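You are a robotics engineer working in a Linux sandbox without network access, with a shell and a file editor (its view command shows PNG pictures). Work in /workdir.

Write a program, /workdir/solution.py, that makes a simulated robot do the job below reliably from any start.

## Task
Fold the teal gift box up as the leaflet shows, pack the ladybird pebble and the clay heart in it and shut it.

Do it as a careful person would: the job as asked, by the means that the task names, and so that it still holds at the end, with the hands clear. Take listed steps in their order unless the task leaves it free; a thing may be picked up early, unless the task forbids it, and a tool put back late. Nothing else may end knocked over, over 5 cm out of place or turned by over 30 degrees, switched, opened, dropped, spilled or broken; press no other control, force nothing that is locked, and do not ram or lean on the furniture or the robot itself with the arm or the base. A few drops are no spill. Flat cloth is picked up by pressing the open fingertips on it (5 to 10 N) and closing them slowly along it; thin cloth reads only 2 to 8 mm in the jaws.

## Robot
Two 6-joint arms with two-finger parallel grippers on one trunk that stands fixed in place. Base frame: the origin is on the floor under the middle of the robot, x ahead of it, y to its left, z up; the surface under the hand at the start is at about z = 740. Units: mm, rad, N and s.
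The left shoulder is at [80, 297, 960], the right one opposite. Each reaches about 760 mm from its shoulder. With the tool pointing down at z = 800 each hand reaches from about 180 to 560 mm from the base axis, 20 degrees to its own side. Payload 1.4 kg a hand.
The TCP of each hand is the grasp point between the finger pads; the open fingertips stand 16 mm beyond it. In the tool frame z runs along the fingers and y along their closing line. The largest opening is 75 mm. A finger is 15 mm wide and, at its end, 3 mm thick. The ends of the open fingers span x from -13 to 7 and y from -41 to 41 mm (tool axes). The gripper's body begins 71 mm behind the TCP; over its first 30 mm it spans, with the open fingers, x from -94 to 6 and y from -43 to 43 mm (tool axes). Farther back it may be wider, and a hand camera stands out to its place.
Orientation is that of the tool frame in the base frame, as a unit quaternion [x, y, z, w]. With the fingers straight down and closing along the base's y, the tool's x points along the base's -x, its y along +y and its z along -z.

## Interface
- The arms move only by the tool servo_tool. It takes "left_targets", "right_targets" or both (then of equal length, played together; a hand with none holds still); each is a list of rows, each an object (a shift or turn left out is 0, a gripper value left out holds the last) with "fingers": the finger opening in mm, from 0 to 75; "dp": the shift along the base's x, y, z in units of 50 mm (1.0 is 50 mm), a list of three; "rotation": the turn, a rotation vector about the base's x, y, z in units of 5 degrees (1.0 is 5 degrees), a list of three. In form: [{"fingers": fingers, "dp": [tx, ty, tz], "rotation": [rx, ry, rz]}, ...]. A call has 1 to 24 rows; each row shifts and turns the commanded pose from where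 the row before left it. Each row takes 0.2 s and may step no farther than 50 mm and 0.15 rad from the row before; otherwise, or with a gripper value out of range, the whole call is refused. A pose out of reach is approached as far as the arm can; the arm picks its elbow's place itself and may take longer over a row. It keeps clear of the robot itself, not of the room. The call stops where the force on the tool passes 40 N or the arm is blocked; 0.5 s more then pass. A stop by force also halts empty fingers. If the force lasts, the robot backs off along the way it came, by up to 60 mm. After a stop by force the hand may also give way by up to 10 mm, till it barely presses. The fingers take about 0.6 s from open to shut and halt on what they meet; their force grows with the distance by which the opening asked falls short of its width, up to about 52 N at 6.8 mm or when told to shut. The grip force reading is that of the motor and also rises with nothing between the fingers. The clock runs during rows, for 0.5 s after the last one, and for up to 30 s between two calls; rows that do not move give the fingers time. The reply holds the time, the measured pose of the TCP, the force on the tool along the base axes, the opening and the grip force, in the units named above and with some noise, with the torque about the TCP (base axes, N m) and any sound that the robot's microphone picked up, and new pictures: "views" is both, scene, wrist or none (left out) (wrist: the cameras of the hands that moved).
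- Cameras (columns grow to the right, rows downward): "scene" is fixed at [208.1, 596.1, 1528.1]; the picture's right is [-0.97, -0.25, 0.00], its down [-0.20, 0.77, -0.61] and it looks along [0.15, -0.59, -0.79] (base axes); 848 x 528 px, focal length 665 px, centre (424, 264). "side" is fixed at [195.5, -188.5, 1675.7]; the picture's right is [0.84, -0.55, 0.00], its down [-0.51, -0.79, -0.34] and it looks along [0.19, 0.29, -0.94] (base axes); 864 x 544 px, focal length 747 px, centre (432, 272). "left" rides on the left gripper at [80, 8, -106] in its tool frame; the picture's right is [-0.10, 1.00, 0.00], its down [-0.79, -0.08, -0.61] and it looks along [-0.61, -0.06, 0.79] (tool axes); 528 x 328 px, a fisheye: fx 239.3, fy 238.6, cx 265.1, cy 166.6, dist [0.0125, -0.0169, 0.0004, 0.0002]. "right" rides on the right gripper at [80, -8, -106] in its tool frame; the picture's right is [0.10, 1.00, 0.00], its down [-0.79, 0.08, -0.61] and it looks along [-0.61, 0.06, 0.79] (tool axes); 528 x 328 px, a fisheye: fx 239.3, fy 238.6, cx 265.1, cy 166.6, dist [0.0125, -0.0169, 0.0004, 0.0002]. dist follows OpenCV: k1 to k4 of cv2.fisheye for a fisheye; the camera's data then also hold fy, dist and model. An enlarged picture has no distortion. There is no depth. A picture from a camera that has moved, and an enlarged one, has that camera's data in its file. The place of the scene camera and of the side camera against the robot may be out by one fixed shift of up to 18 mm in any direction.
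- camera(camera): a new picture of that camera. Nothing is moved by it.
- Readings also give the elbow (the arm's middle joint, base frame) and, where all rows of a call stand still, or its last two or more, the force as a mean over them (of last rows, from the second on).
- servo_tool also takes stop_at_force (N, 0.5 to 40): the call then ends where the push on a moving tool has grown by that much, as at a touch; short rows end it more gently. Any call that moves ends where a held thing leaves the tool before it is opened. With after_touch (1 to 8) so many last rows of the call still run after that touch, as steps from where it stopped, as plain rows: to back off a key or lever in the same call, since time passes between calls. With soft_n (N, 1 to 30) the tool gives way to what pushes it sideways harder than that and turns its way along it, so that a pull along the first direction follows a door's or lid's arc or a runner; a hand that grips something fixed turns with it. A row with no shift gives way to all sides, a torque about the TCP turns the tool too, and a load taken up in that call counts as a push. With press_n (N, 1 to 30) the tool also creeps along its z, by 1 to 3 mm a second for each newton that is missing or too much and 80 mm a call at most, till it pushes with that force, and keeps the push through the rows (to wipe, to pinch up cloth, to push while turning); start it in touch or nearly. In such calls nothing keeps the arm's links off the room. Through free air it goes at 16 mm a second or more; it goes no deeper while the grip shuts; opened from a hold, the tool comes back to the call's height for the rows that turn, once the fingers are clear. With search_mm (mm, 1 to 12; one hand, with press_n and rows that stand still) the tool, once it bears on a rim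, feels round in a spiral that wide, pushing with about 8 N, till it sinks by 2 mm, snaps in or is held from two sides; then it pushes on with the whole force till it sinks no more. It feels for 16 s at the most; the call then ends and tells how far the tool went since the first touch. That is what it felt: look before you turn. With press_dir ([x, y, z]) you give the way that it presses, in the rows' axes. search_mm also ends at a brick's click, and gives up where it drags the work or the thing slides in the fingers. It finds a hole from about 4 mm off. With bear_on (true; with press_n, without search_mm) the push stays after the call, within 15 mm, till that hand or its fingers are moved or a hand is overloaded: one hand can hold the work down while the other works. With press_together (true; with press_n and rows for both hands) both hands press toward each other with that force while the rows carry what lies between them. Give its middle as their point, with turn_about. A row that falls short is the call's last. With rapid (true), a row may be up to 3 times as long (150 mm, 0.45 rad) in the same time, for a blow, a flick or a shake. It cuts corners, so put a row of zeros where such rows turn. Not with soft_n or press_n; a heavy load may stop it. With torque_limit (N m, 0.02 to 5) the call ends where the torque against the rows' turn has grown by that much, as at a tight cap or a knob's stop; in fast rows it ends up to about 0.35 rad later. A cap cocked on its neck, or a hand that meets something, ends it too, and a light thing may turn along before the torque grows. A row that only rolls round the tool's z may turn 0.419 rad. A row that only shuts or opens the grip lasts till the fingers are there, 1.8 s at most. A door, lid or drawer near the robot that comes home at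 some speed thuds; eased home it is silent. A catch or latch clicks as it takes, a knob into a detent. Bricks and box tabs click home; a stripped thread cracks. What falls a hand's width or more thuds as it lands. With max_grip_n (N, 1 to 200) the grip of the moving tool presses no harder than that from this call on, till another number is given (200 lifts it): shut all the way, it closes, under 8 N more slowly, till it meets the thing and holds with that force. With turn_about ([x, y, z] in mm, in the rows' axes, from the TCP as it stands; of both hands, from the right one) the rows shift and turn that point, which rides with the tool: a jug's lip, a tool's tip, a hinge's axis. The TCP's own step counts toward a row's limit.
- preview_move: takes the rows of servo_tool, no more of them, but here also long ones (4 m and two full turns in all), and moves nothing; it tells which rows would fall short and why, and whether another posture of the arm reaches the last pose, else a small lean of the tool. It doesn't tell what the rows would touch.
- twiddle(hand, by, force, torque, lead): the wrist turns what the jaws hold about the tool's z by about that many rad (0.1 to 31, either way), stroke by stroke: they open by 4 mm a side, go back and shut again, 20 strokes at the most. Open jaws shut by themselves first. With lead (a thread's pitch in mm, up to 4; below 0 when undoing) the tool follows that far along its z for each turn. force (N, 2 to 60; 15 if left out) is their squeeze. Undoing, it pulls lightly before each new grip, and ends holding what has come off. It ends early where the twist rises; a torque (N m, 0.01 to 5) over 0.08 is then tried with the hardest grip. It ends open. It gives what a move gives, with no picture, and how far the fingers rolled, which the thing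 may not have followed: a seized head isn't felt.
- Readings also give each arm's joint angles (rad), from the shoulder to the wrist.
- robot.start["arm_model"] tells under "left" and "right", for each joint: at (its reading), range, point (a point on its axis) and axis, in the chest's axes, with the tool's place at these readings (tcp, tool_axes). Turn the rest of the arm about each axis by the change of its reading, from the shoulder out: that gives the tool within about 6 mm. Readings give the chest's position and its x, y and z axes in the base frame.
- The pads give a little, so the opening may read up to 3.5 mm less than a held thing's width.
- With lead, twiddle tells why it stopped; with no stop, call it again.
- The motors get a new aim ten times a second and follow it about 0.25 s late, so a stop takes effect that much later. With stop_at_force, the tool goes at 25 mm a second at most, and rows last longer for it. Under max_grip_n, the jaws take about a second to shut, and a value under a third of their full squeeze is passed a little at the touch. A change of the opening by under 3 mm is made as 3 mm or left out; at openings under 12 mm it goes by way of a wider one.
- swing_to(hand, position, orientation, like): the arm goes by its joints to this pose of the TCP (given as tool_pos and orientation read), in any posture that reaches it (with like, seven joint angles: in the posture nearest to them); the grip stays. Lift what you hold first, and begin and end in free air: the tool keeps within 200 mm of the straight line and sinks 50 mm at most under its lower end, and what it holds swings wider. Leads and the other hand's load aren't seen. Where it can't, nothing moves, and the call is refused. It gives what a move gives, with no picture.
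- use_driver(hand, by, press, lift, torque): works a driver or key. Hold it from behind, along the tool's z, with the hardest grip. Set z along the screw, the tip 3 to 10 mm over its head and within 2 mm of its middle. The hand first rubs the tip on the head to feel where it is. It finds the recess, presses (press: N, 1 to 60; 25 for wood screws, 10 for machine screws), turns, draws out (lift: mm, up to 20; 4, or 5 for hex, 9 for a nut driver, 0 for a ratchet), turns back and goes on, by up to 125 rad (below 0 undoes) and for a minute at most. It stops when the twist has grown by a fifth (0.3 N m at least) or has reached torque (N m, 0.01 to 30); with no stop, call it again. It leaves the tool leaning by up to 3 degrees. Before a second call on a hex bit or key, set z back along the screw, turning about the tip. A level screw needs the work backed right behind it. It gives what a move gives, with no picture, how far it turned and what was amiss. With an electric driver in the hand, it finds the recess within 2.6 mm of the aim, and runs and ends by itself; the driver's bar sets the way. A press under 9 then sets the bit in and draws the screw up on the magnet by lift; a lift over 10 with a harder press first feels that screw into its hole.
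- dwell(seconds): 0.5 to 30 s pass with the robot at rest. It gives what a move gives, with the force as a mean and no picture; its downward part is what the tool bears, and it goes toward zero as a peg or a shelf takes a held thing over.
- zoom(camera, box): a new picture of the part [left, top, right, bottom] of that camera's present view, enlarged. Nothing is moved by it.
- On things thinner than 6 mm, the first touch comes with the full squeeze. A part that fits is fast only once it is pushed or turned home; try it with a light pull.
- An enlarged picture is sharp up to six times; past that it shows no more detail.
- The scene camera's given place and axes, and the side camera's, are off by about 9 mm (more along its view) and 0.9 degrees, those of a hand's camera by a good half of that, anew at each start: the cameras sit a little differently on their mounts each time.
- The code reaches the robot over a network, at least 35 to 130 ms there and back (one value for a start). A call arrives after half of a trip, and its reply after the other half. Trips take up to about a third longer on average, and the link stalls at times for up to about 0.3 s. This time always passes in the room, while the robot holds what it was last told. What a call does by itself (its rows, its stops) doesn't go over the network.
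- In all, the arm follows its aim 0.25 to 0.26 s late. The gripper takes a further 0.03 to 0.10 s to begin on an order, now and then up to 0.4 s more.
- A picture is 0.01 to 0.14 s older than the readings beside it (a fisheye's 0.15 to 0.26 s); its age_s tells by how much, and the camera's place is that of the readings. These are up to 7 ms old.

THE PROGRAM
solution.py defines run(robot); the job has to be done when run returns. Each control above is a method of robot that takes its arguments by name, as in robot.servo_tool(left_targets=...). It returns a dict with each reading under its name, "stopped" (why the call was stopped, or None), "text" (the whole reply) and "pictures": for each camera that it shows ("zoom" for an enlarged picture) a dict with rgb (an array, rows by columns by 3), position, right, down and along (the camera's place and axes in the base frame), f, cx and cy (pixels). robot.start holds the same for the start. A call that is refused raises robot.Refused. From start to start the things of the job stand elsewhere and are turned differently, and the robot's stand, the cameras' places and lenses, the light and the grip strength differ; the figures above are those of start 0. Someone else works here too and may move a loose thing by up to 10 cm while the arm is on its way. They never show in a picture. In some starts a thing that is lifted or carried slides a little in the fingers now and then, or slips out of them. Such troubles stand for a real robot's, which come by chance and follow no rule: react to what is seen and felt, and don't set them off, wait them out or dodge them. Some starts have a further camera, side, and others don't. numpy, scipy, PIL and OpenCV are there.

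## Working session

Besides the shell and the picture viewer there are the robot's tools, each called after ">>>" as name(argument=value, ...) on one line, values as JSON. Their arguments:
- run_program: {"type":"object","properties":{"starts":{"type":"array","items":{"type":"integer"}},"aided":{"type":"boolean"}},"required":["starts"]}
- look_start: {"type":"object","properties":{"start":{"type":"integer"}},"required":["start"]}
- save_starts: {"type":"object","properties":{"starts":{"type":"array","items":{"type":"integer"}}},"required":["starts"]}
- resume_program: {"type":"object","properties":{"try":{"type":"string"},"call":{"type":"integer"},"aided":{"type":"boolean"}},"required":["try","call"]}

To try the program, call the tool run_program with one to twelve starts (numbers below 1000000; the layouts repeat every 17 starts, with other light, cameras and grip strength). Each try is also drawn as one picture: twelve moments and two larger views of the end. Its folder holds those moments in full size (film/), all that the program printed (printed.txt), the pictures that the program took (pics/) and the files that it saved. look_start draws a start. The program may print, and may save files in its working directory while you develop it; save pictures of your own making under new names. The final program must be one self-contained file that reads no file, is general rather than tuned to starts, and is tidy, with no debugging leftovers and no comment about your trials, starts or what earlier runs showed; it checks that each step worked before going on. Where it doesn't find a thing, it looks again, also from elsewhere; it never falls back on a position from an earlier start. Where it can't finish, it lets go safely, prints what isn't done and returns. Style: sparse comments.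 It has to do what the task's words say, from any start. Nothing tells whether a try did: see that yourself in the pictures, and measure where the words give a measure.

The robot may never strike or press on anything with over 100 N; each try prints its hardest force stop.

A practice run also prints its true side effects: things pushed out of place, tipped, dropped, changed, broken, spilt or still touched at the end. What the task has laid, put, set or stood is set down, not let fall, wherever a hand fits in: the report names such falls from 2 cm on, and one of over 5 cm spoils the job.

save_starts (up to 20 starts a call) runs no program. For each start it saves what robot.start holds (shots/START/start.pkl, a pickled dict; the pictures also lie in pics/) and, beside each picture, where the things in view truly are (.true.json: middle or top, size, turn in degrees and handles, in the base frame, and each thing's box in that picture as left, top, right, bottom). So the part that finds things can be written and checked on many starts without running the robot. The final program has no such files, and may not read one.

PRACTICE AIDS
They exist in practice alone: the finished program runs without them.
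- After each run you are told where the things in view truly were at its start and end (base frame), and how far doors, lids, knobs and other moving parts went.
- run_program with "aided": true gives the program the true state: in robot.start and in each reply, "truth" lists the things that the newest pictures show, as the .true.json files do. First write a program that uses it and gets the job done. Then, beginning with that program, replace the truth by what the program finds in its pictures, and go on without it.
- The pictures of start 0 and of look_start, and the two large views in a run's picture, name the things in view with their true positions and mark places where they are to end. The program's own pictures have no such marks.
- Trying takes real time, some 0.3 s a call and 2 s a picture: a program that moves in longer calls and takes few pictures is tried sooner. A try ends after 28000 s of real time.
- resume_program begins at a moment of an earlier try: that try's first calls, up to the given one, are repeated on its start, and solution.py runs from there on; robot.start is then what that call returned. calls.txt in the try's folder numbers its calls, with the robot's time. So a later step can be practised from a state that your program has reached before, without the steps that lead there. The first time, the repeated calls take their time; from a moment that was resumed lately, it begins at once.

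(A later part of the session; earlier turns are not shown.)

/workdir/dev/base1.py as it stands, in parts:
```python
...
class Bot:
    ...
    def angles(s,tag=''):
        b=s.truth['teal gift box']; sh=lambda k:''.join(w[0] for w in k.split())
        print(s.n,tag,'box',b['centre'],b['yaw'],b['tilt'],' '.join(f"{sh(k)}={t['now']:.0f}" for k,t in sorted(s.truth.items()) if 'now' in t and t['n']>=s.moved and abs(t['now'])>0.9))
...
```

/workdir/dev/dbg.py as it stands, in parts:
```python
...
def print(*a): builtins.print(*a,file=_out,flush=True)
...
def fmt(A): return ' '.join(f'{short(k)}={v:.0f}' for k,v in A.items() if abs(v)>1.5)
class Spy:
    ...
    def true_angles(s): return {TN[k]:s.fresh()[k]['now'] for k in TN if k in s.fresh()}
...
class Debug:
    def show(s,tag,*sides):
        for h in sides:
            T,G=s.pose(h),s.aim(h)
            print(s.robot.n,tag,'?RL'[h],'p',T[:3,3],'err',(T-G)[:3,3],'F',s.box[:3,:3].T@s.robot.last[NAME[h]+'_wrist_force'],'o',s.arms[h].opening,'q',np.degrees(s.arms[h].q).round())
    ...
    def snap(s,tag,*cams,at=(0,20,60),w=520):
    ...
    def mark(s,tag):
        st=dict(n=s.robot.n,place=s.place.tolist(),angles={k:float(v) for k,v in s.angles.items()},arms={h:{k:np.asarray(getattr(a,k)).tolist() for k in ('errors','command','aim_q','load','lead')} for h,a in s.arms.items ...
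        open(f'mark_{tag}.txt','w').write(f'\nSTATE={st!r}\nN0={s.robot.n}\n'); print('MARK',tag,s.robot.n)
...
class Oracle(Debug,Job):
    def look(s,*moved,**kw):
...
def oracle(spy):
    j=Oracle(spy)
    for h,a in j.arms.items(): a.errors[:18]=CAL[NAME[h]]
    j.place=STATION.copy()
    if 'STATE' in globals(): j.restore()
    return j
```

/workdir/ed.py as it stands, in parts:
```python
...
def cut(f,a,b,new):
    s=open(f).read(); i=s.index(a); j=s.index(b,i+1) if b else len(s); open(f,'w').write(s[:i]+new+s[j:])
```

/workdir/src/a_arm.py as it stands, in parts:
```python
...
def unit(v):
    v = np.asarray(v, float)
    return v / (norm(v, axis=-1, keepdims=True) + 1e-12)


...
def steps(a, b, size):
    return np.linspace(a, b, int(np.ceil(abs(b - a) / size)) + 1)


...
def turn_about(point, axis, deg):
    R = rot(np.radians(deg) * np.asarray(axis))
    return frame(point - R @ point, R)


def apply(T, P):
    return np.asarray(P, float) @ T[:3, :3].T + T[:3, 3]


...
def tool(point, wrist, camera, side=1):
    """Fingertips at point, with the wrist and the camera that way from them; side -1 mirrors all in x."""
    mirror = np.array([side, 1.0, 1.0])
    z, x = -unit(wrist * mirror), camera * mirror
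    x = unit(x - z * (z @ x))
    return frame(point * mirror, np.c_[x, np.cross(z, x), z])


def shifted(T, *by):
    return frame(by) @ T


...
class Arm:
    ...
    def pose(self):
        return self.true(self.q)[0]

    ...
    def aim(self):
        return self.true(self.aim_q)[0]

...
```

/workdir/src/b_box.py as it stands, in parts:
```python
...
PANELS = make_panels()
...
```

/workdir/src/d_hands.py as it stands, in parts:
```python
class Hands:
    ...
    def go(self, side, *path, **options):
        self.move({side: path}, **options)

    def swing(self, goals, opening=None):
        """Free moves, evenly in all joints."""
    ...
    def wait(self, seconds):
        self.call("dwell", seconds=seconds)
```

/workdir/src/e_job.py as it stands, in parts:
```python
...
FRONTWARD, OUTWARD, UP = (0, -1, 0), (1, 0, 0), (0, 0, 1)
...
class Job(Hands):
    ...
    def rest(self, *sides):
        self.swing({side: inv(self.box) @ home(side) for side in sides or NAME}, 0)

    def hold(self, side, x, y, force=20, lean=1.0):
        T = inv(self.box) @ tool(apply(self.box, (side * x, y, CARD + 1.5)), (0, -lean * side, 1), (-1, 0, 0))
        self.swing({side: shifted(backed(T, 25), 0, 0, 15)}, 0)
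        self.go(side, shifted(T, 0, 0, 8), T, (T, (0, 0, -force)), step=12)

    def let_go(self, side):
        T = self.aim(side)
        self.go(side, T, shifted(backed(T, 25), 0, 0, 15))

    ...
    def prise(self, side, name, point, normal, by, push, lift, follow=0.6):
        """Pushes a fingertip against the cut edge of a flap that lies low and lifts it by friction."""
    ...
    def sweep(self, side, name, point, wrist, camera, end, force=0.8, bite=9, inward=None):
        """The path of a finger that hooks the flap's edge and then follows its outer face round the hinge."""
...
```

```bash
cd /workdir && cat src/d_hands.py src/e_job.py
```

```text
class Hands:
    """Moves the fingertips through poses given in the frame of the box."""

    def __init__(self, robot):
        self.robot = robot
        self.arms = {side: Arm(name, robot.start) for side, name in NAME.items()}
        self.place = np.zeros(3)
        self.clicks = 0

    @property
    def box(self):
        return on_table(*self.place)

    def call(self, name, **arguments):
        reply = getattr(self.robot, name)(**arguments)
        for arm in self.arms.values():
            arm.read(reply)
        self.clicks += "click" in reply["text"]
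        return reply

    def aim(self, side):
        return inv(self.box) @ self.arms[side].aim

    def pose(self, side):
        return inv(self.box) @ self.arms[side].pose

    def play(self, rows, **options):
        count = max(map(len, rows.values()))
        rows = {NAME[side] + "_targets": r + [{"dp": [0, 0, 0]}] * (count - len(r)) for side, r in rows.items()}
        for i in range(0, count, 24):
            reply = self.call("servo_tool", **{key: r[i:i + 24] for key, r in rows.items()}, **options)
            if reply["stopped"] or "out of reach" in reply["text"]:
                for arm in self.arms.values():
                    if arm.name + "_targets" in rows:
                        arm.settle()
                raise Trouble(f"a move was cut short ({reply['stopped'] or 'out of reach'})")

    def move(self, paths, step=25, **options):
        """paths: per side, poses or (pose, load) or (pose, load, opening); the hands keep in step."""
        rows = {side: [] for side in paths}
        for k in range(max(map(len, paths.values()))):
            legs, count = [], 1
            for side, path in paths.items():
                point, arm = path[min(k, len(path) - 1)], self.arms[side]
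                T, load, *opening = point if isinstance(point, tuple) else (point, (0, 0, 0))
                A, B, F, G = arm.aim, self.box @ T, arm.load, self.box[:3, :3] @ load
                turn = norm(rotvec(B[:3, :3] @ A[:3, :3].T))
                count = max(count, norm((B - A)[:3, 3]) / step, turn / 0.12 + norm(G - F) / 5)
                legs.append((side, A, B, F, G, opening))
            for side, A, B, F, G, opening in legs:
                leg = [self.arms[side].row(blend(A, B, s), F + s * (G - F)) for s in steps(0, 1, 1 / count)[1:]]
                if opening:
                    leg[0]["fingers"] = float(opening[0])
                rows[side] += leg
        self.play(rows, **options)

    def go(self, side, *path, **options):
        self.move({side: path}, **options)

    def swing(self, goals, opening=None):
        """Free moves, evenly in all joints."""
        rows = {}
        for side, T in goals.items():
            arm = self.arms[side]
            start, end = arm.aim_q, arm.posture(self.box @ T)
            if end is None:
                raise Trouble(f"the {arm.name} arm can't reach {np.round(apply(self.box, T[:3, 3]))}")
            A, B = arm.aim, self.box @ T
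            count = 2 + max(norm((B - A)[:3, 3]) / 32, norm(rotvec(B[:3, :3] @ A[:3, :3].T)) / 0.11, np.abs(end - start).max() / 0.11)
            rows[side] = [arm.row(arm.true(start + s * (end - start))[0], np.zeros(3)) for s in [*steps(0, 1, 1 / count)[1:], 1]]
            if opening is not None:
                rows[side][0]["fingers"] = opening
        self.play(rows)

    def grip(self, side, opening, force=200):
        self.play({side: [{"fingers": opening}] + [{"dp": [0, 0, 0]}] * 3}, max_grip_n=force)

    def wait(self, seconds):
        self.call("dwell", seconds=seconds)


STATION = np.array([400.0, 0.0, -90.0])
FRONTWARD, OUTWARD, UP = (0, -1, 0), (1, 0, 0), (0, 0, 1)
LOW_SPOTS = [(side * x, y) for side in NAME for x, y in ((180, -10), (115, -15), (100, -78), (40, -85))]
SPOTS = LOW_SPOTS + [(side * x, y) for side in NAME for x, y in ((100, 78), (98, 163), (30, 232))]


def home(side):
    return on_table(*STATION) @ tool((240, -20, 150), (0.45, -0.1, 1), FRONTWARD, side)


class Job(Hands):
    def __init__(self, robot):
        super().__init__(robot)
        self.angles = dict.fromkeys(list(PANELS)[1:], 0.0)
        self.near_edge = 190

    def stroke(self, change, spots):
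        """Finds two spots and ways to hold the hands for sliding the blank by change."""
        places = [on_table(*self.place + s * change) for s in steps(0, 1, 1 / max(2, norm(change[:2]) / 14 + abs(change[2]) / 6))]
        tracks = [np.array([apply(B, [*spot, CARD + 1]) for B in places]) for spot in spots]
        tracks = [t for t in tracks if t[:, 0].min() > max(self.near_edge + 25, 250)]
        pairs = [(l, r) for l in tracks for r in tracks if (l - r)[:, 1].min() > 130 and norm(l[0] - r[0]) > 190]
        strain = lambda t, side: np.max(norm(t[:, :2] - (420, -170 * side), axis=1)) ** 2
        for pair in sorted(pairs, key=lambda p: strain(p[0], -1) + strain(p[1], 1))[:12]:
            paths = {}
            for side, track in zip(NAME, pair):
                for wrist, camera in (((-0.1, -0.35 * side, 1), (-0.3, -side, 0)), ((-0.35, -0.3 * side, 1), (-1, -0.7 * side, 0))):
                    path = [tool(p, wrist, camera) for p in track]
                    if all(self.arms[side].posture(shifted(path[i], 0, 0, 30)) is not None for i in (0, len(path) // 2, -1)):
                        paths[side] = [inv(self.box) @ T for T in path]
                        break
            if len(paths) == 2:
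                return paths

    def slide(self, goal, spots):
        """Presses both hands' tips on the flat card and slides it toward goal."""
        whole = np.r_[goal[:2] - self.place[:2], wrap(goal[2] - self.place[2])]
        for parts in range(int(abs(whole[2]) / 70) + 1, 9):
            change = whole / (1, 1, parts)
            paths = self.stroke(change, spots)
            if paths:
                break
        else:
            raise Trouble("the blank lies out of reach")
        press = np.array([0, 0, -7.0])
        self.swing({side: shifted(p[0], 0, 0, 45) for side, p in paths.items()}, 0)
        self.move({side: [shifted(p[0], 0, 0, 8), p[0], (p[0], press)] for side, p in paths.items()}, step=15)
        for side, p in paths.items():
            ways = [unit((B - A)[:3, 3]) for A, B in zip(p, p[1:])]
            p = [(shifted(T, *4 * way), press + 3.2 * way) for T, way in zip(p[1:], ways)]
            paths[side] = p + [p[-1], p[-1][0], shifted(p[-1][0], 0, 0, 12), shifted(p[-1][0], 0, 0, 50)]
        self.move(paths)
        self.place = self.place + change

    def rest(self, *sides):
        self.swing({side: inv(self.box) @ home(side) for side in sides or NAME}, 0)

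    def hold(self, side, x, y, force=20, lean=1.0):
        T = inv(self.box) @ tool(apply(self.box, (side * x, y, CARD + 1.5)), (0, -lean * side, 1), (-1, 0, 0))
        self.swing({side: shifted(backed(T, 25), 0, 0, 15)}, 0)
        self.go(side, shifted(T, 0, 0, 8), T, (T, (0, 0, -force)), step=12)

    def let_go(self, side):
        T = self.aim(side)
        self.go(side, T, shifted(backed(T, 25), 0, 0, 15))

    def crease(self, name, point):
        """The hinge's frame at a point of the flap: origin, function of the angle giving the flap's way, radius."""
        panel = PANELS[name]
        T = folded(self.angles)[panel.parent]
        point = np.array([*point, CARD / 2])
        radius = (point - panel.hinge) @ panel.out
        return apply(T, point - radius * panel.out), lambda a: T[:3, :3] @ (cos(a) * panel.out + sin(a) * np.array(UP)), radius

    def prise(self, side, name, point, normal, by, push, lift, follow=0.6):
        """Pushes a fingertip against the cut edge of a flap that lies low and lifts it by friction."""
        panel, start = PANELS[name], max(0, self.angles[name])
        normal = unit([*normal, 0])
        camera = np.cross(normal, UP) * (side if abs(normal[0]) > 0.7 else side * np.sign(normal[1]))
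        flap = lambda a: turn_about(panel.hinge, panel.axis, a)
        edge = apply(flap(start), [*point, 0])
        T = tool(edge * (1, 1, 0) + (2.7 + 0.14 * edge[2]) * normal, UP + 0.03 * normal, camera)
        before = shifted(T, *7 * normal)
        self.swing({side: shifted(before, 0, 0, 40 + edge[2])}, 0)
        self.go(side, shifted(before, 0, 0, 10), before, (before, (0, 0, -2)), (T, -2 * normal + (0, 0, -2)), (T, -push * normal + (0, 0, -2)), step=10)
        path = []
        for a in steps(0, by, 4)[1:]:
            lean = turn_about(edge, panel.axis, follow * a)
            P = shifted(lean @ T, *apply(flap(a), edge) - edge)
            path.append((P, flap(start + a)[:3, :3] @ (-push * normal + (0, 0, lift * min(1, a / 12)))))
        self.go(side, *path, step=12)
        self.wait(3)
        self.show("prise", side); self.snap("prise", side)
        self.go(side, P, shifted(P, *25 * normal), shifted(P, *25 * normal + (0, 0, 25)))

    def sweep(self, side, name, point, wrist, camera, end, force=0.8, bite=9, inward=None):
        """The path of a finger that hooks the flap's edge and then follows its outer face round the hinge."""
        origin, way, radius = self.crease(name, point)
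        T = tool((0, 0, 0), wrist, camera, side)
        slant = np.degrees(np.arctan2(-T[:3, 2] @ way(90), -T[:3, 2] @ way(0)))
        path = []
        for a in steps(self.angles[name], end, min(8, 800 / radius)):
            finger = max(a, slant)
            tip = origin + radius * way(a) - bite * way(finger) + np.interp(a - slant, (0, 90), (4, 1.5)) * way(finger - 90)
            if inward is not None:
                tip += np.interp(a, (115, 150), (0, 1)) * (inward[0] * np.array([1, 0, 0]) - inward[1] * way(a))
            tip[2] = max(tip[2], 2.5)
            path.append((shifted(T, *tip), force * min(1, (a - self.angles[name]) / 60) * way(a + 90)))
        return shifted(path[0][0], *12 * unit(way(slant - 90) * (1, 1, 0))), path
```

```bash
cd /workdir && cat dev/dbg.py dev/x1.py build.sh last.sh ed.py mont.py; head -c 1500 dev/cal7.py
```

```text
import pickle, builtins, traceback
np.set_printoptions(precision=1, suppress=True, linewidth=200)
_out=open('out.txt','w')
def print(*a): builtins.print(*a,file=_out,flush=True)
TN={'front wall':'front','back wall':'back','lid':'lid','tuck flap':'tuck'}
for _s,_n in NAME.items():
    for _a,_b in (('front ear','front ear'),('back ear','back ear'),('lid wing','wing'),('outer wall','outer'),('wall top','top'),('inner wall','inner')): TN[f'{_n} {_a}']=(_b,_s)
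def short(k): return k if isinstance(k,str) else ''.join(w[0] for w in k[0].split())+'?RL'[k[1]]
def fmt(A): return ' '.join(f'{short(k)}={v:.0f}' for k,v in A.items() if abs(v)>1.5)
class Spy:
    def __init__(s,robot):
        s.r=robot; s.start=robot.start; s.Refused=robot.Refused; s.n=globals().get('N0',0); s.truth={}; s.log=[]; s.moved=0; s.t=0; s.note(robot.start)
    def note(s,r):
        for t in r.get('truth',[]): s.truth[t['name'].replace('teal gift box ','')]=dict(t,n=s.n)
    def fresh(s): return {k:t for k,t in s.truth.items() if t['n']>=s.moved}
    def true_angles(s): return {TN[k]:s.fresh()[k]['now'] for k in TN if k in s.fresh()}
    def __getattr__(s,name):
        def f(**kw):
            r=getattr(s.r,name)(**kw); s.n+=1
            if 'left_tool_pos' in r: s.moved=s.n; s.t=r['time']; s.last=r
            s.note(r)
            s.log.append(dict(n=s.n,name=name,r={k:v for k,v in r.items() if k!='pictures'}))
            for l in r['text'].split('\n'):
                if not l.startswith(('left_','right_','time','chest','left joints','right joints','taken')) and 'times; it has' not in l and l.strip(): print('  >>',s.n,l[:200])
            return r
        return f
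class Debug:
    def show(s,tag,*sides):
        for h in sides:
            T,G=s.pose(h),s.aim(h)
            print(s.robot.n,tag,'?RL'[h],'p',T[:3,3],'err',(T-G)[:3,3],'F',s.box[:3,:3].T@s.robot.last[NAME[h]+'_wrist_force'],'o',s.arms[h].opening,'q',np.degrees(s.arms[h].q).round())
    def save(s,p,tag): cv2.imwrite(f'p{s.robot.n:03d}_{tag}.jpg',p['rgb'][...,::-1])
    def snap(s,tag,*cams,at=(0,20,60),w=520):
        for cam in cams or ('scene',):
            if cam in NAME: s.save(s.robot.camera(camera=NAME[cam])['pictures'][NAME[cam]],tag); continue
            if not hasattr(s,'_c'+cam): setattr(s,'_c'+cam,s.robot.camera(camera=cam)['pictures'][cam])
            c=getattr(s,'_c'+cam); d=apply(s.box,at)-c['position']; z=d@c['along']
            u=d@c['right']/z*c['f']+c['cx']; v=d@c['down']/z*c['f']+c['cy']; k=w/2*c['f']/z
            s.save(s.robot.zoom(camera=cam,box=[int(max(0,u-k)),int(max(0,v-k*.63)),int(min(u+k,c['rgb'].shape[1])),int(min(v+k*.63,c['rgb'].shape[0]))])['pictures']['zoom'],tag)
        b=s.robot.truth.get('teal gift box')
        if b: print(s.robot.n,f't={s.robot.t:.0f}',tag,b['centre'],b['yaw'],b['tilt'],fmt(s.robot.true_angles()))
    def mark(s,tag):
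        st=dict(n=s.robot.n,place=s.place.tolist(),angles={k:float(v) for k,v in s.angles.items()},arms={h:{k:np.asarray(getattr(a,k)).tolist() for k in ('errors','command','aim_q','load','lead')} for h,a in s.arms.items()})
        open(f'mark_{tag}.txt','w').write(f'\nSTATE={st!r}\nN0={s.robot.n}\n'); print('MARK',tag,s.robot.n)
    def restore(s):
        s.place=np.array(STATE['place']); s.angles=dict(STATE['angles'])
        for h,a in s.arms.items():
            for k,v in STATE['arms'][h].items(): setattr(a,k,np.array(v))
class Oracle(Debug,Job):
    def look(s,*moved,**kw):
        s.wait(.5)
        for c in ('left','right'): s.robot.camera(camera=c)
        s.snap('look')
        s.angles.update(s.robot.true_angles()); t=s.robot.fresh(); b=t['teal gift box']
        F=folded(s.angles); P=[[0,0]]; Q=[b['centre'][:2]]
        for k,n in TN.items():
            if k in t and (isinstance(n,str) or n[0] in('outer','top','inner')): P.append(apply(F[n],PANELS[n].hinge)[:2]); Q.append(t[k]['pivot'][:2])
        P,Q=np.array(P)@[1,1j],np.array(Q)@[1,1j]; z=np.sum((Q-Q.mean())*np.conj(P-P.mean()))+3000*np.exp(1j*np.radians(b['yaw'])); z/=abs(z); c=Q.mean()-z*P.mean()
        s.place=np.array([c.real,c.imag,np.degrees(np.angle(z))])
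        if np.abs(c+z*P-Q).max()>2: s.place=np.array([*b['centre'][:2],b['yaw']])
def run(robot):
    spy=Spy(robot)
    try:
        if 'arm_model' not in spy.start: spy.start=dict(spy.start,arm_model=ARM_MODEL)
        main(spy)
    except Trouble as e: print('TROUBLE',e)
    except Exception: print(traceback.format_exc())
    finally: pickle.dump(spy.log,open('log.pkl','wb'))
def oracle(spy):
    j=Oracle(spy)
    for h,a in j.arms.items(): a.errors[:18]=CAL[NAME[h]]
    j.place=STATION.copy()
    if 'STATE' in globals(): j.restore()
    return j
def main(spy):
    j=oracle(spy); j.look(); j.rest()
    j.slide(np.array([330,-50,-118.]),SPOTS); j.rest(); j.look()
    j.mark('slid'); j.hold(-1,-10,15)
    for k in range(3):
        if j.angles['back']>12: break
        j.prise(1,'back',(87,194.3),(.34,.94),35,(5,6.5,8)[k],1.1); j.look()
    if j.angles['back']<3: return
    j.let_go(-1); j.hold(-1,165,10)
    pre,path=j.sweep(1,'back',(80,195),(.8,.05,1),OUTWARD,172,1.2,12,(-30,50))
    j.swing({1:shifted(pre,0,0,40)}); j.go(1,pre)
    for k in range(0,len(path),8): j.go(1,*path[k:k+8]); j.show('sw',1); j.snap('sw')
    j.wait(8); j.go(1,*[p[0] for p in path[::-1][:18]]); j.go(1,shifted(j.aim(1),100,0,0)); j.let_go(-1); j.rest(); j.look(); j.mark('back')
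#!/bin/bash
cat src/a_arm.py src/b_box.py $(ls src/c_*.py 2>/dev/null) src/d_hands.py src/e_job.py dev/dbg.py dev/cal7.py "$@" > solution.py; python3 -c "import ast;ast.parse(open('solution.py').read())"
#!/bin/bash
d=$(ls -dt runs/*/ | head -1); echo $d; cat $d/out.txt; tail -5 $d/printed.txt; python3 mont.py v/m.png ${1:-4} ${2:-440} $d/p*.jpg
def sub(f,a,b,n=1):
    s=open(f).read(); assert s.count(a)==n or (n==0 and a in s),(s.count(a),a); open(f,'w').write(s.replace(a,b))
def cut(f,a,b,new):
    s=open(f).read(); i=s.index(a); j=s.index(b,i+1) if b else len(s); open(f,'w').write(s[:i]+new+s[j:])
import sys, cv2, numpy as np
def mont(files, out, cols, w):
    ims=[]
    for f in files:
        im=cv2.imread(f) if isinstance(f,str) else f
        h=int(im.shape[0]*w/im.shape[1]); im=cv2.resize(im,(w,h),interpolation=cv2.INTER_AREA if w<im.shape[1] else cv2.INTER_CUBIC)
        if isinstance(f,str): cv2.putText(im,'/'.join(f.split('/')[-3:]),(3,12),0,0.4,(0,0,255),1)
        ims.append(im)
    H=max(i.shape[0] for i in ims)
    rows=(len(ims)+cols-1)//cols
    M=np.zeros((rows*H,cols*w,3),np.uint8)
    for k,im in enumerate(ims): M[k//cols*H:k//cols*H+im.shape[0],k%cols*w:k%cols*w+w]=im
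    cv2.imwrite(out,M)
if __name__=='__main__':
    mont(sys.argv[4:],sys.argv[1],int(sys.argv[2]),int(sys.argv[3]))
CAL={}
CAL['left']=[0.00284, -0.00807, 0.00749, -0.01205, 0.00946, -0.02073, 1.26334, -0.42013, -0.70863, 0.0012, -0.01096, -0.0041, 5.71801, 2.3509, -8.97581, -0.00796, -0.00489, 0.00067]
CAL['right']=[-0.00957, -0.00578, 0.00159, 0.03721, -0.03949, 0.06898, 7.72301, -1.81826, -2.53575, -0.00254, -0.01013, -0.01378, -3.54215, -0.30174, 3.40921, 0.00594, -0.00669, 0.00388]
ARM_MODEL={'left': {'at': [0.72239, 0.20717, 0.0, 1.44234, 1.48842, 1.56259, 0.71977], 'range': [[-2.58309, 3.01942], [-1.53589, 2.05949], [0.0, 0.0], [0.03491, 3.05433], [-1.53589, 1.53589], [0.03491, 3.10669], [-2.05949, 2.05949]], 'point': [[60.0, 300.0, -40.9], [75.0, 286.8, 0.0], [75.0, 286.8, 0.0], [115.7, 250.9, 258.4], [302.5, 86.2, 298.9], [332.3, 60.0, 225.1], [302.6, 85.8, 189.6]], 'axis': [[0.0, 0.0, -1.0], [0.6612, 0.7502, 0.0], [0.0, 0.0, 0.0], [0.6612, 0.7502, 0.0], [0.6612, 0.7502, 0.0], [0.7502, -0.6612, 0.0037], [0.0026, 0.0086, 1.0]], 'slides': [False, False, False, False, False, False, False], 'tcp': [258.3, 84.8, 58.7], 'tool_axes': [[-1.0, 0.0027, 0.0026], [0.0026, 1.0, -0.0086], [-0.0026, -0.0086, -1.0]]}, 'right': {'at': [0.2227, 0.39706, 0.0, 1.45752, 1.28282, 1.56382, 0.22235], 'range': [[-2.58309, 3.01942], [-1.53589, 2.05949], [0.0, 0.0], [0.03491, 3.05433], [-1.53589, 1.53589], [0.03491, 3.10669], [-2.05949, 2.05949]], 'point': [[60.0, -300.0, -40.9], [79.5, -295.6, 0.0], [79.5, -295.6, 0.0], [179.1, -273.0, 243.5], [424.8, -217.3, 232.5], [463.7, -208.6, 158.6], [425.2, -217.0,
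```

```bash
cd /workdir && cat dev/x2.py; cat dev/track0.py; cat t6.py; cat dev/util.py; ls runs; ls runs/024*; cat runs/024*/out.txt | tail -60
```

```text
def main(spy):
    j=oracle(spy); j.hold(-1,-10,15)
    def trial(tag,name,point,normal,kind,tilt,P,down=4):
        panel=PANELS[name]; n=unit([*normal,0]); e=np.array([*point,0.])
        cam=np.cross(n,UP)
        if kind=='edge': cam=-n
        o=75 if kind=='pad' else 0
        off={'outer':2.7,'pad':-37.5,'edge':5.5}[kind]
        T=tool(e+off*(n*cos(tilt))+(0,0,max(0,-off*sin(tilt))),cos(tilt)*np.array(UP)+sin(tilt)*n,cam)
        if j.arms[1].posture(j.box@shifted(T,*7*n+(0,0,25))) is None: print(tag,kind,tilt,'no reach'); return
        B=shifted(T,*7*n); D=np.array([0,0,-down])
        j.swing({1:shifted(B,0,0,25)},o); j.go(1,shifted(B,0,0,8),B,(B,D),(T,D-2*n),(T,D-P*n),(T,-P*n+(0,0,-1)),step=10)
        e0=(j.pose(1)-T)[:3,3]
        r=(e-panel.hinge)@panel.out; path=[]
        for z in (1,2,4,6,9,12):
            path.append((shifted(T,0,0,z),-P*n+(0,0,z*(P/r+.06))))
        j.go(1,*path,views='wrist'); A=spy.true_angles(); e1=(j.pose(1)-j.aim(1))[:3,3]
        print(tag,kind,tilt,P,'seat %.1f z %.1f | end %.1f z %.1f'%(e0@n,e0[2],e1@n,e1[2]),fmt(A))
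        j.go(1,shifted(T,0,0,12),shifted(B,*8*n+(0,0,12)),shifted(B,*8*n+(0,0,35)))
    for tag,name,point,normal in (('wing','back',(87,194.3),(.34,.94)),('ear',('back ear',1),(125,74),(1,0))):
        for kind,tilt in (('outer',0),('outer',7),('outer',14),('pad',5),('pad',10),('edge',0),('edge',5)):
            for P in (3,5): trial(tag,name,point,normal,kind,tilt,P)
from util import *
from kin import *
from scipy import ndimage as ndi
def arc(c,r,a0,a1,n): return [(c[0]+r*np.cos(a),c[1]+r*np.sin(a)) for a in np.radians(np.linspace(a0,a1,n))]
# chains of the right half, card on the left of the direction of travel
CH=[[(11,-110),(80.3,-110)],[(81,-108.2),(100,-106.5),(125,-91.5),(125,-56)],[(127,-50.6),(145,-50.6)],[(146,-46.5),(210.7,-43.8),(210.7,-11)],[(210.7,11),(210.7,43.8),(146,46.5)],[(145,50.6),(127,50.6)],
[(125,56),(125,91.5),(100,106.5)],[(92,119.5),(101,126),(113,138),(124.3,153),(124.3,181),(74,199)],[(67.5,208),(67.5,240)],[(47,261),(0,261)],[(74.7,-10),(74.7,10)],[(79.5,10),(79.5,-10)]]
def samples(step=3):
    P,N,I=[],[],[]; k=0
    for ch in CH:
        for a,b in zip(ch,ch[1:]):
            a,b=np.array(a),np.array(b); L=np.linalg.norm(b-a); t=(b-a)/L
            for s in np.arange(2,L-1.5,step):
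                for m in (1,-1):
                    P.append([*((a+t*s)*[m,1]),0]); N.append([t[1]*m,-t[0],0]); I.append(k)
            k+=1
    return np.array(P),np.array(N),np.array(I)
SP,SN,SI=samples()
def teal(rgb):
    f=rgb.astype('f4'); return cv2.GaussianBlur((f[...,1]+f[...,2])/2-f[...,0],(0,0),.7)
def samp(im,uv): return ndi.map_coordinates(im,[uv[...,1],uv[...,0]],order=1,mode='nearest')
def match(c,T,V,P,N,rng):
    uv=proj(c,P); t=proj(c,P+np.cross(N,[0,0,1]))-uv; n=np.stack([t[:,1],-t[:,0]],1); n/=np.linalg.norm(n,axis=1)[:,None]
    n*=np.sign(np.sum(n*(proj(c,P+N)-uv),1))[:,None]
    s=np.arange(-rng-3,rng+3.01,.5); L=uv[:,None]+s[None,:,None]*n[:,None]
    pr=samp(T,L); g=(pr[:,4:-8]-pr[:,8:-4]); k=np.clip(g.argmax(1),1,g.shape[1]-2); i=np.arange(len(P))
    a,b,d=g[i,k-1],g[i,k],g[i,k+1]; off=s[k+6]+.5*np.clip(.5*(a-d)/np.minimum(a-2*b+d,-1e-6),-1,1)
    q=uv+n*off[:,None]; h,w=T.shape
    ok=(b>10)&(q[:,0]>4)&(q[:,0]<w-5)&(q[:,1]>4)&(q[:,1]<h-5)&(samp(V,q+4*n)>.7*samp(V,q-3*n))&(b>=a)&(b>=d)
    return ok,q,n
def moved(c,x):
    R=rot(x[3:]); d=dict(c); d['position']=c['position']+x[:3]
    for k in ('right','down','along'): d[k]=R@c[k]
    return d
def fitcam(c,P,N,rngs=(25,18,12,8,5,3,2,2)):
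    T=teal(c['rgb']); V=cv2.GaussianBlur(c['rgb'].astype('f4').mean(2),(0,0),1)
    for rng in rngs:
        ok,q,n=match(c,T,V,P,N,rng)
        for it in range(3):
            f=lambda x:np.sum((proj(moved(c,x),P[ok])-q[ok])*n[ok],1)
            r=f(np.zeros(6)); J=np.stack([(f(e*1e-4)-r)/1e-4 for e in np.eye(6)],1)
            w=1/(1+(r/(rng*.25))**2); H=(J.T*w)@J+np.diag([.01]*3+[100]*3)
            c=moved(c,-np.linalg.solve(H,(J.T*w)@r))
    return c,ok,q,n,r,H
import sys; sys.path.insert(0,'dev')
from track0 import *
from scipy.optimize import least_squares
np.set_printoptions(precision=2)
A=lambda c:Rot.from_matrix(np.stack([c['right'],c['down'],c['along']],1)).as_matrix()
ims=[];SAVE={}
for st in (7,15):
  start,out=pickle.load(open(f'v/fit{st}.pkl','rb'))
  for hand in ('left','right'):
    ch=Chain(start['arm_model'][hand],np.array([0,0,960.]))
    D=[];mounts=[];V=[]
    for h,cmd,r,c,ok,q_,n,med in out:
        if h!=hand or med>.25 or ok.sum()<150: continue
        c0=r['pictures'][h]; p=np.array(r[h+'_tool_pos']); R=Rot.from_quat(r[h+'_orientation']).as_matrix(); q=np.array(r[h+'_joint angles'])[[0,1,3,4,5,6]]
        q,_=ch.inverse(p,R,q); tp,tR,pts,ax=ch.forward(q)
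        ms=[(1.47,(pts[1]+pts[2])/2,1),(.98,(pts[2]+pts[3])/2,2),(.47,pts[4],3),(.4,pts[5],4),(.6,p+R@[-44,0,-95],5)]
        tau=np.array([sum(ax[j]@np.cross(x-pts[j],[0,0,-9.81e-3*m]) for m,x,l in ms if l>=j) for j in range(6)])
        qc,_=ch.inverse(*cmd,q)
        q=q+np.radians(tau*[0,.05,.02,.45,.5,0]-np.tanh((qc-q)/.001)*[.12,.04,0,0,.04,.05])
        mounts.append(np.r_[R.T@(c0['position']-p),Rot.from_matrix(R.T@A(c0)).as_rotvec()]); D.append((q,c['position'],A(c)))
        if r[h+'_opening']>70: V.append(c0['rgb'].max(2)); o=r[h+'_opening']
    m=np.mean(mounts,0)
    def f(x):
        e=[]
        for q,cp,cR in D:
            p,R,_,_=ch.forward(q+x[:6]); B=rot(x[9:12]); p=ch.point[0]+B@(p-ch.point[0])+x[6:9]; R=B@R
            P=p+R@(m[:3]+x[12:15]); C=R@rot(x[15:18])@rot(m[3:])
            e+=[*(P+200*C[:,2]-cp-200*cR[:,2])/.5,*Rot.from_matrix(C@cR.T).as_rotvec()/.002]
        return np.r_[e,x/np.r_[[.01]*3,[.03]*3,[5]*3,[.012]*3,[5]*3,[.007]*3]]
    s=least_squares(f,np.zeros(18),x_scale='jac'); x=s.x
    print(st,hand,o,m[:3],np.degrees(x[:6]),x[6:9],np.degrees(x[9:12]),x[12:15],np.degrees(x[15:]),s.fun[:-18].reshape(-1,6).std(0))
    open(f'dev/cal{st}.py','w' if hand=='left' else 'a').write(('CAL={}\n' if hand=='left' else '')+f'CAL[{hand!r}]={x.round(5).tolist()}\n')
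    C=rot(x[15:18])@rot(m[3:]); c=dict(c0,position=m[:3]+x[12:15],right=C[:,0],down=C[:,1],along=C[:,2])
    Vm=np.sort(V,0)[-2]; SAVE[st,hand]=(c,Vm)
    k=5; Y,Z=np.meshgrid(np.arange(-75,75,1/k),np.arange(25,-75,-1/k))
    uv=proj(c,np.stack([0*Y+6.5,Y,Z],-1)).astype('f4'); im=cv2.cvtColor(np.clip(cv2.remap(Vm,uv[...,0],uv[...,1],cv2.INTER_CUBIC)*1.6,0,255).astype('u1'),8)
    for y in range(-70,75,10): cv2.line(im,((y+75)*k,0),((y+75)*k,2000),(0,200,255),1); cv2.putText(im,str(y),((y+75)*k,12),0,.4,(0,0,255))
    for z in range(-70,25,10): cv2.line(im,(0,(25-z)*k),(2000,(25-z)*k),(0,200,255),1); cv2.putText(im,str(z),(0,(25-z)*k),0,.4,(0,0,255))
    ims.append(im)
cv2.imwrite('v/m.png',np.vstack([np.hstack(ims[:2]),np.hstack(ims[2:])])); pickle.dump(SAVE,open('v/fing.pkl','wb'))
import numpy as np, json, cv2, pickle, glob
from scipy.spatial.transform import Rotation as Rot
np.set_printoptions(precision=1, suppress=True, linewidth=200)
def pic(f):
    c={k:(np.array(v) if isinstance(v,list) else v) for k,v in json.load(open(f[:-4]+'.json')).items()}
    c['rgb']=cv2.imread(f)[...,::-1].copy(); return c
def proj(c,P):
    d=np.array(P)-c['position']; x,y,z=d@c['right'],d@c['down'],d@c['along']
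    if c.get('model')=='fisheye':
        r=np.hypot(x,y)+1e-9; t=np.arctan2(r,z); k=c['dist']; t=t*(1+k[0]*t**2+k[1]*t**4+k[2]*t**6+k[3]*t**8)
        return np.stack([x/r*t*c['f']+c['cx'],y/r*t*c['fy']+c['cy']],-1)
    return np.stack([x/z*c['f']+c['cx'],y/z*c['f']+c['cy']],-1)
002_start6
003_start7
004_start15
004_start7
005_start7
006_start7
007_start7
008_start7
009_start7
010_start7
011_start7
012_start7
013_start7
014_start7
015_start7
016_start7
017_start7
018_start7
019_start7
020_start7
021_start7
022_start7
023_start7
024_start7
calls.txt
film
film.png
log.pkl
out.txt
pics
printed.txt
solution.py
wing outer 0 3 seat -4.0 z 0.8 | end -4.3 z -4.0 back=2
wing outer 0 5 seat -5.2 z 0.5 | end -5.6 z -2.4 back=2 lid=2 wR=3
wing outer 7 3 seat -4.9 z 1.6 | end -4.9 z -2.6 back=2
wing outer 7 5 seat -5.9 z 1.2 | end -6.4 z -0.9 back=3 lid=2
wing outer 14 3 seat -5.3 z 1.3 | end -5.2 z -0.4 back=3
wing outer 14 5 seat -6.3 z 1.3 | end -6.6 z -1.9 back=2
wing pad 5 3 seat -4.6 z 1.0 | end -4.6 z -2.6 back=2
wing pad 5 5 seat -5.8 z 1.6 | end -5.7 z -1.7 back=2 wR=2
wing pad 10 3 seat -4.7 z 2.3 | end -4.8 z -2.2 back=2
wing pad 10 5 seat -5.7 z 2.2 | end -5.8 z -0.7 back=3 wR=2
wing edge 0 3 seat -4.8 z 1.1 | end -20.9 z 0.1 
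wing edge 0 5 seat -6.2 z 0.8 | end -34.9 z 0.3 
wing edge 5 3 seat -5.1 z 1.7 | end -22.6 z -0.9 
wing edge 5 5 seat -6.5 z 1.5 | end -37.0 z 2.1 
ear outer 0 3 seat -1.6 z 1.1 | end -16.6 z 4.3 
ear outer 0 5 seat -3.0 z 0.8 | end -5.6 z 2.5 beR=17
ear outer 7 3 seat -2.6 z 0.6 | end -4.1 z 0.8 beR=17
ear outer 7 5 seat -4.0 z 0.9 | end -6.0 z 1.6 beR=18
ear outer 14 3 seat -4.2 z 2.0 | end -5.5 z 0.5 beR=16
ear outer 14 5 seat -5.0 z 1.1 | end -7.5 z 3.2 beR=20
ear pad 5 3 seat -4.7 z 1.6 | end -5.9 z 0.3 beR=16
ear pad 5 5 seat -6.1 z 1.6 | end -8.3 z 2.3 beR=20
ear pad 10 3 seat -5.5 z 3.7 | end -7.1 z 2.2 beR=18
ear pad 10 5 seat -7.0 z 4.5 | end -9.2 z 2.5 beR=20
ear edge 0 no reach
ear edge 0 no reach
ear edge 5 no reach
ear edge 5 no reach
```

View /workdir/start0/pics/000_scene.png

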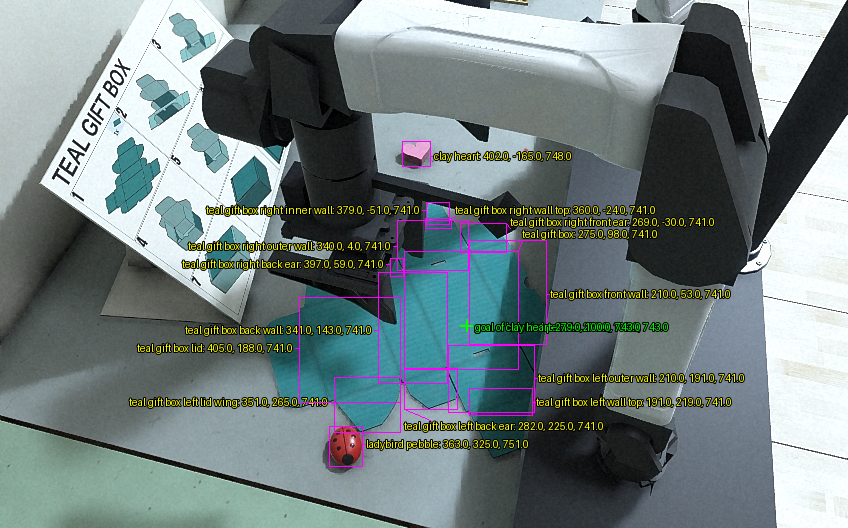

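View /workdir/start0/pics/000_side.png

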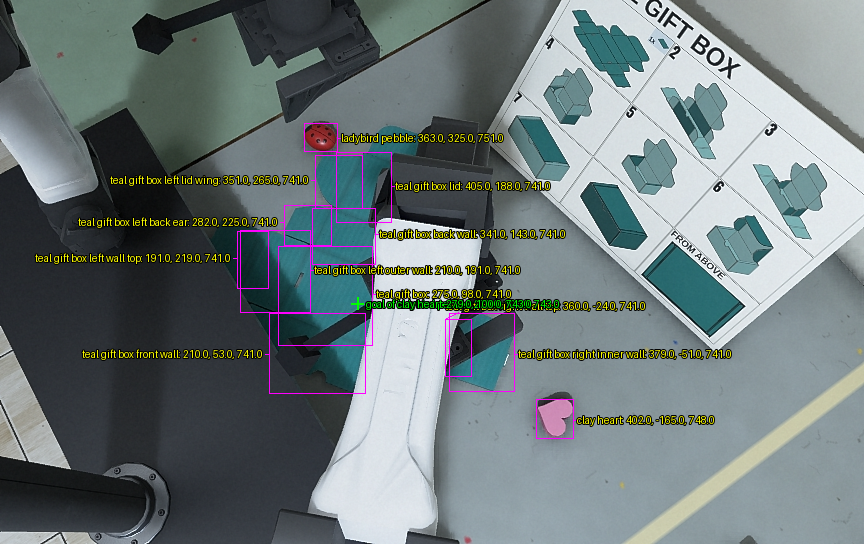

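```bash
cd /workdir && python3 - <<'E'
from ed import *
cut('src/e_job.py','    def prise(','    def sweep(','''    def prise(self, side, name, point, normal, by, push, lift, follow=0.4):
        """Pushes a fingertip against the cut edge of a flap that lies low and lifts it by friction."""
        panel, start = PANELS[name], max(0, self.angles[name])
        normal = unit([*normal, 0])
        camera = np.cross(normal, UP) * (side if abs(normal[0]) > 0.7 else side * np.sign(normal[1]))
        flap = lambda a: turn_about(panel.hinge, panel.axis, a)
        edge = apply(flap(start), [*point, 0])
        T = tool(edge * (1, 1, 0) + 2.7 * normal, UP + 0.18 * normal, camera)
        before, down = shifted(T, *7 * normal), np.array([0, 0, -4.0])
        self.swing({side: shifted(before, 0, 0, 40 + edge[2])}, 0)
        path = [shifted(before, 0, 0, 8), before, (before, down), (T, down - 2 * normal), (T, down - push * normal), (T, down / 4 - push * normal)]
        for a in [0.5, 1, 2, *steps(4, by, 3)]:
            lean = turn_about(edge, panel.axis, follow * a)
            P = shifted(lean @ T, *apply(flap(a), edge) - edge)
            path.append((P, flap(start + a)[:3, :3] @ (-push * normal + (0, 0, lift * min(1, a / 12)))))
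        self.go(side, *path, step=12)
        self.wait(3)
        self.show("prise", side); self.snap("prise", side)
        self.go(side, P, shifted(P, *25 * normal), shifted(P, *25 * normal + (0, 0, 25)))

''')
E
cat > dev/x1.py <<'E'
def main(spy):
    j=oracle(spy); j.hold(-1,-10,15)
    for k in range(3):
        if j.angles['back']>8: break
        j.prise(1,'back',(87,194.3),(.34,.94),38,(5,6.5,8)[k],1.1); j.look()
    if j.angles['back']<3: return
    j.let_go(-1); j.hold(-1,165,10)
    pre,path=j.sweep(1,'back',(80,195),(.8,.05,1),OUTWARD,138,1.2,12)
    j.swing({1:shifted(pre,0,0,40)}); j.go(1,pre)
    for k in range(0,len(path),8): j.go(1,*path[k:k+8]); j.show('sw',1); j.snap('sw')
    j.wait(8); j.go(1,*[p[0] for p in path[::-1][:14]]); j.go(1,shifted(j.aim(1),100,0,0)); j.let_go(-1); j.rest(); j.look(); j.mark('back')
E
./build.sh runs/023_start7/mark_slid.txt dev/x1.py
```

```text
(no output)
```

>>> resume_program(try="023_start7", call=14, aided=true)

```text
start 7: the program ran to its end; ended at 66 s after 31 calls; force stops 0; side effects: gift box is still touched; picture: runs/025_start7/film.png
truly, at the start (base frame, mm): teal gift box middle [364.0, -8.0, 741.0], turned -98.0 degrees; ladybird pebble middle [286.0, 249.0, 751.0], turned -126.0 degrees; teal gift box inside top [368.0, -8.0, 743.0], turned -98.0 degrees; clay heart middle [290.0, -398.0, 748.0], turned -104.0 degrees; teal gift box right inner wall middle [340.0, -187.0, 741.0], turned to -0.0 degrees (shut 90.0, open 0.0); teal gift box right wall top middle [345.0, -154.0, 741.0], turned to -0.0 degrees (shut 90.0, open 0.0); teal gift box right outer wall middle [349.0, -121.0, 741.0], turned to -0.0 degrees (shut 90.0, open 0.0); teal gift box right back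 ear middle [428.0, -118.0, 741.0], turned to 0.0 degrees (shut 90.0, open 0.0); teal gift box right lid wing middle [507.0, -122.0, 741.0], turned to 0.0 degrees (shut 90.0, open 0.0); teal gift box right front ear middle [273.0, -98.0, 741.0], turned to -0.0 degrees (shut 90.0, open 0.0); teal gift box left front ear middle [300.0, 103.0, 741.0], turned to -0.0 degrees (shut 90.0, open 0.0); teal gift box front wall middle [286.0, 3.0, 741.0], turned to 0.0 degrees (shut 90.0, open 0.0); teal gift box back wall middle [443.0, -18.0, 741.0], turned to -0.0 degrees (shut 90.0, open 0.0); teal gift box left outer wall middle [379.0, 105.0, 741.0], turned to -0.0 degrees (shut 90.0, open 0.0); teal gift box left wall top middle [384.0, 139.0, 741.0], turned to -0.0 degrees (shut 90.0, open 0.0); teal gift box lid middle [520.0, -28.0, 741.0], turned to -0.0 degrees (shut 90.0, open 0.0)
truly, at the end (base frame, mm): teal gift box middle [340.0, -45.0, 741.0], turned -114.0 degrees; ladybird pebble middle [286.0, 249.0, 751.0], turned -126.0 degrees; teal gift box inside top [344.0, -46.0, 743.0], turned -114.0 degrees; clay heart middle [290.0, -398.0, 748.0], turned -104.0 degrees; teal gift box back wall middle [413.0, -76.0, 742.0], turned to 0.3 degrees (shut 90.0, open 0.0); teal gift box front wall middle [268.0, -13.0, 742.0], turned to 0.0 degrees (shut 90.0, open 0.0); teal gift box left outer wall middle [386.0, 60.0, 742.0], turned to 0.0 degrees (shut 90.0, open 0.0); teal gift box right outer wall middle [295.0, -149.0, 742.0], turned to 0.0 degrees (shut 90.0, open 0.0); teal gift box left back ear middle [452.0, 17.0, 742.0], turned to -0.0 degrees (shut 90.0, open 0.0); teal gift box right back ear middle [371.0, -169.0, 742.0], turned to 0.0 degrees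 (shut 90.0, open 0.0); teal gift box right lid wing middle [447.0, -194.0, 743.0], turned to 0.8 degrees (shut 90.0, open 0.0); teal gift box left front ear middle [309.0, 79.0, 742.0], turned to 0.0 degrees (shut 90.0, open 0.0); teal gift box right front ear middle [228.0, -106.0, 742.0], turned to 0.0 degrees (shut 90.0, open 0.0); teal gift box lid middle [485.0, -107.0, 742.0], turned to 0.6 degrees (shut 90.0, open 0.0); teal gift box left wall top middle [400.0, 91.0, 742.0], turned to -0.0 degrees (shut 90.0, open 0.0); teal gift box right wall top middle [281.0, -180.0, 742.0], turned to -0.0 degrees (shut 90.0, open 0.0)
truly, parts that move: teal gift box right inner wall turns from 90 (shut) to 0 (open) degrees: -0 at the start, -0 to -0 on the way, 0 at the end; teal gift box right wall top turns from 90 (shut) to 0 (open) degrees: -0 at the start, -0 to -0 on the way, -0 at the end; teal gift box right outer wall turns from 90 (shut) to 0 (open) degrees: -0 at the start, -0 to -0 on the way, 0 at the end; teal gift box right back ear turns from 90 (shut) to 0 (open) degrees: 0 at the start, 0 to 0 on the way, 0 at the end; teal gift box right lid wing turns from 90 (shut) to 0 (open) degrees: 0 at the start, 0 to 1 on the way, 0.8 at the end; teal gift box right front ear turns from 90 (shut) to 0 (open) degrees: -0 at the start, -0 to -0 on the way, 0 at the end; teal gift box left front ear turns from 90 (shut) to 0 (open) degrees: -0 at the start, -0 to -0 on the way, 0 at the end; teal gift box front wall turns from 90 (shut) to 0 (open) degrees: 0 at the start, 0 to 0 on the way, 0 at the end
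```

```bash
cd /workdir && ./last.sh 4 440
```

```text
runs/025_start7/
19 prise R p [ 85.1 133.3  76.9] err [ -2.8 -33.5 -13.5] F [-3.1  2.9 -0.3] o 0.0 q [ 22.  39.  86.  52.  88. -31.]
20 t=35 prise [341.0, -45.0, 741.0] -113.0 0 
26 t=38 look [341.0, -45.0, 741.0] -113.0 0 
29 prise R p [ 84.2 124.4  74.2] err [ -3.7 -42.  -16. ] F [-2.2  4.4 -0.6] o 0.0 q [ 22.  39.  87.  52.  87. -31.]
30 t=49 prise [341.0, -45.0, 741.0] -113.0 0 
35 t=52 look [341.0, -45.0, 741.0] -113.0 0 
39 prise R p [ 83.4 116.8  71.9] err [ -4.6 -49.4 -18.2] F [-2.6  2.7 -1.4] o 0.0 q [ 22.  39.  87.  53.  85. -30.]
40 t=64 prise [340.0, -45.0, 741.0] -114.0 0 
45 t=66 look [340.0, -45.0, 741.0] -114.0 0 
```

View /workdir/v/m.png

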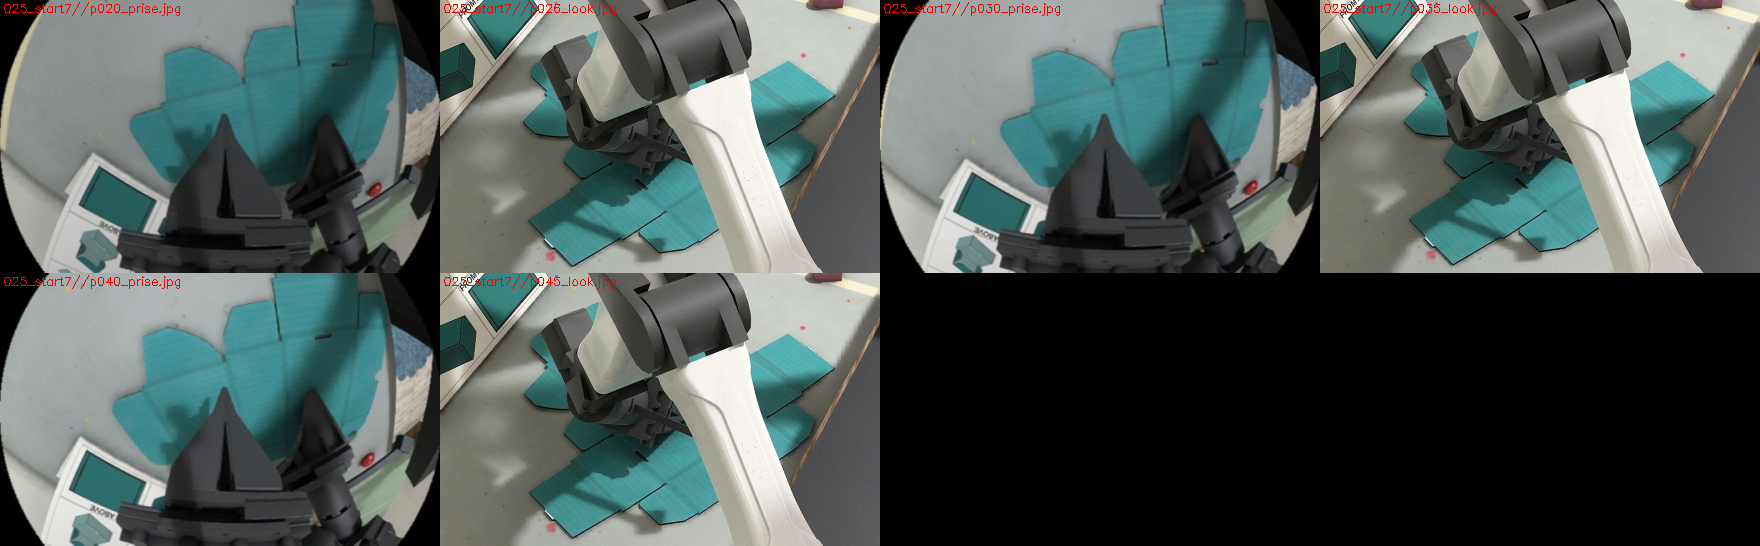

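```bash
cd /workdir && cat > dev/x2.py <<'E'
def main(spy):
    j=oracle(spy); j.hold(-1,-10,15)
    def trial(name,point,normal,by,push,lift,follow,tilt):
        side=1; panel=PANELS[name]; normal=unit([*normal,0]); camera=np.cross(normal,UP)
        flap=lambda a:turn_about(panel.hinge,panel.axis,a); edge=np.array([*point,0.])
        T=tool(edge+2.7*normal,UP+tilt*normal,camera); before,down=shifted(T,*7*normal),np.array([0,0,-4.])
        j.swing({side:shifted(before,0,0,40)},0)
        j.go(side,shifted(before,0,0,8),before,(before,down),(T,down-2*normal),(T,down-push*normal),(T,down/4-push*normal),step=10)
        print('trial',by,push,lift,follow,tilt); path=[]; log=''
        for a in [.5,1,2,*steps(3,by,1.5)]:
            P=shifted(turn_about(edge,panel.axis,follow*a)@T,*apply(flap(a),edge)-edge)
            path.append((P,flap(a)[:3,:3]@(-push*normal+(0,0,lift*min(1,a/12)))))
            if len(path)==4:
                j.go(side,*path,views='wrist'); path=[]; e=(j.pose(1)-j.aim(1))[:3,3]; print('  ',round(a),e,fmt(spy.true_angles()))
                if e[1]<-20: break
        j.go(side,P,shifted(P,*25*normal),shifted(P,*25*normal+(0,0,25)),views='wrist'); print('  rest',fmt(spy.true_angles()))
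    trial('back',(87,194.3),(.34,.94),16,5,1.1,0,.18)
    trial('back',(87,194.3),(.34,.94),16,5,1.1,1,.18)
    trial('back',(87,194.3),(.34,.94),16,5,1.1,0,.4)
    trial('back',(87,194.3),(.34,.94),40,7,1.1,0,.3)
E
./build.sh runs/023_start7/mark_slid.txt dev/x2.py
```

```text
(no output)
```

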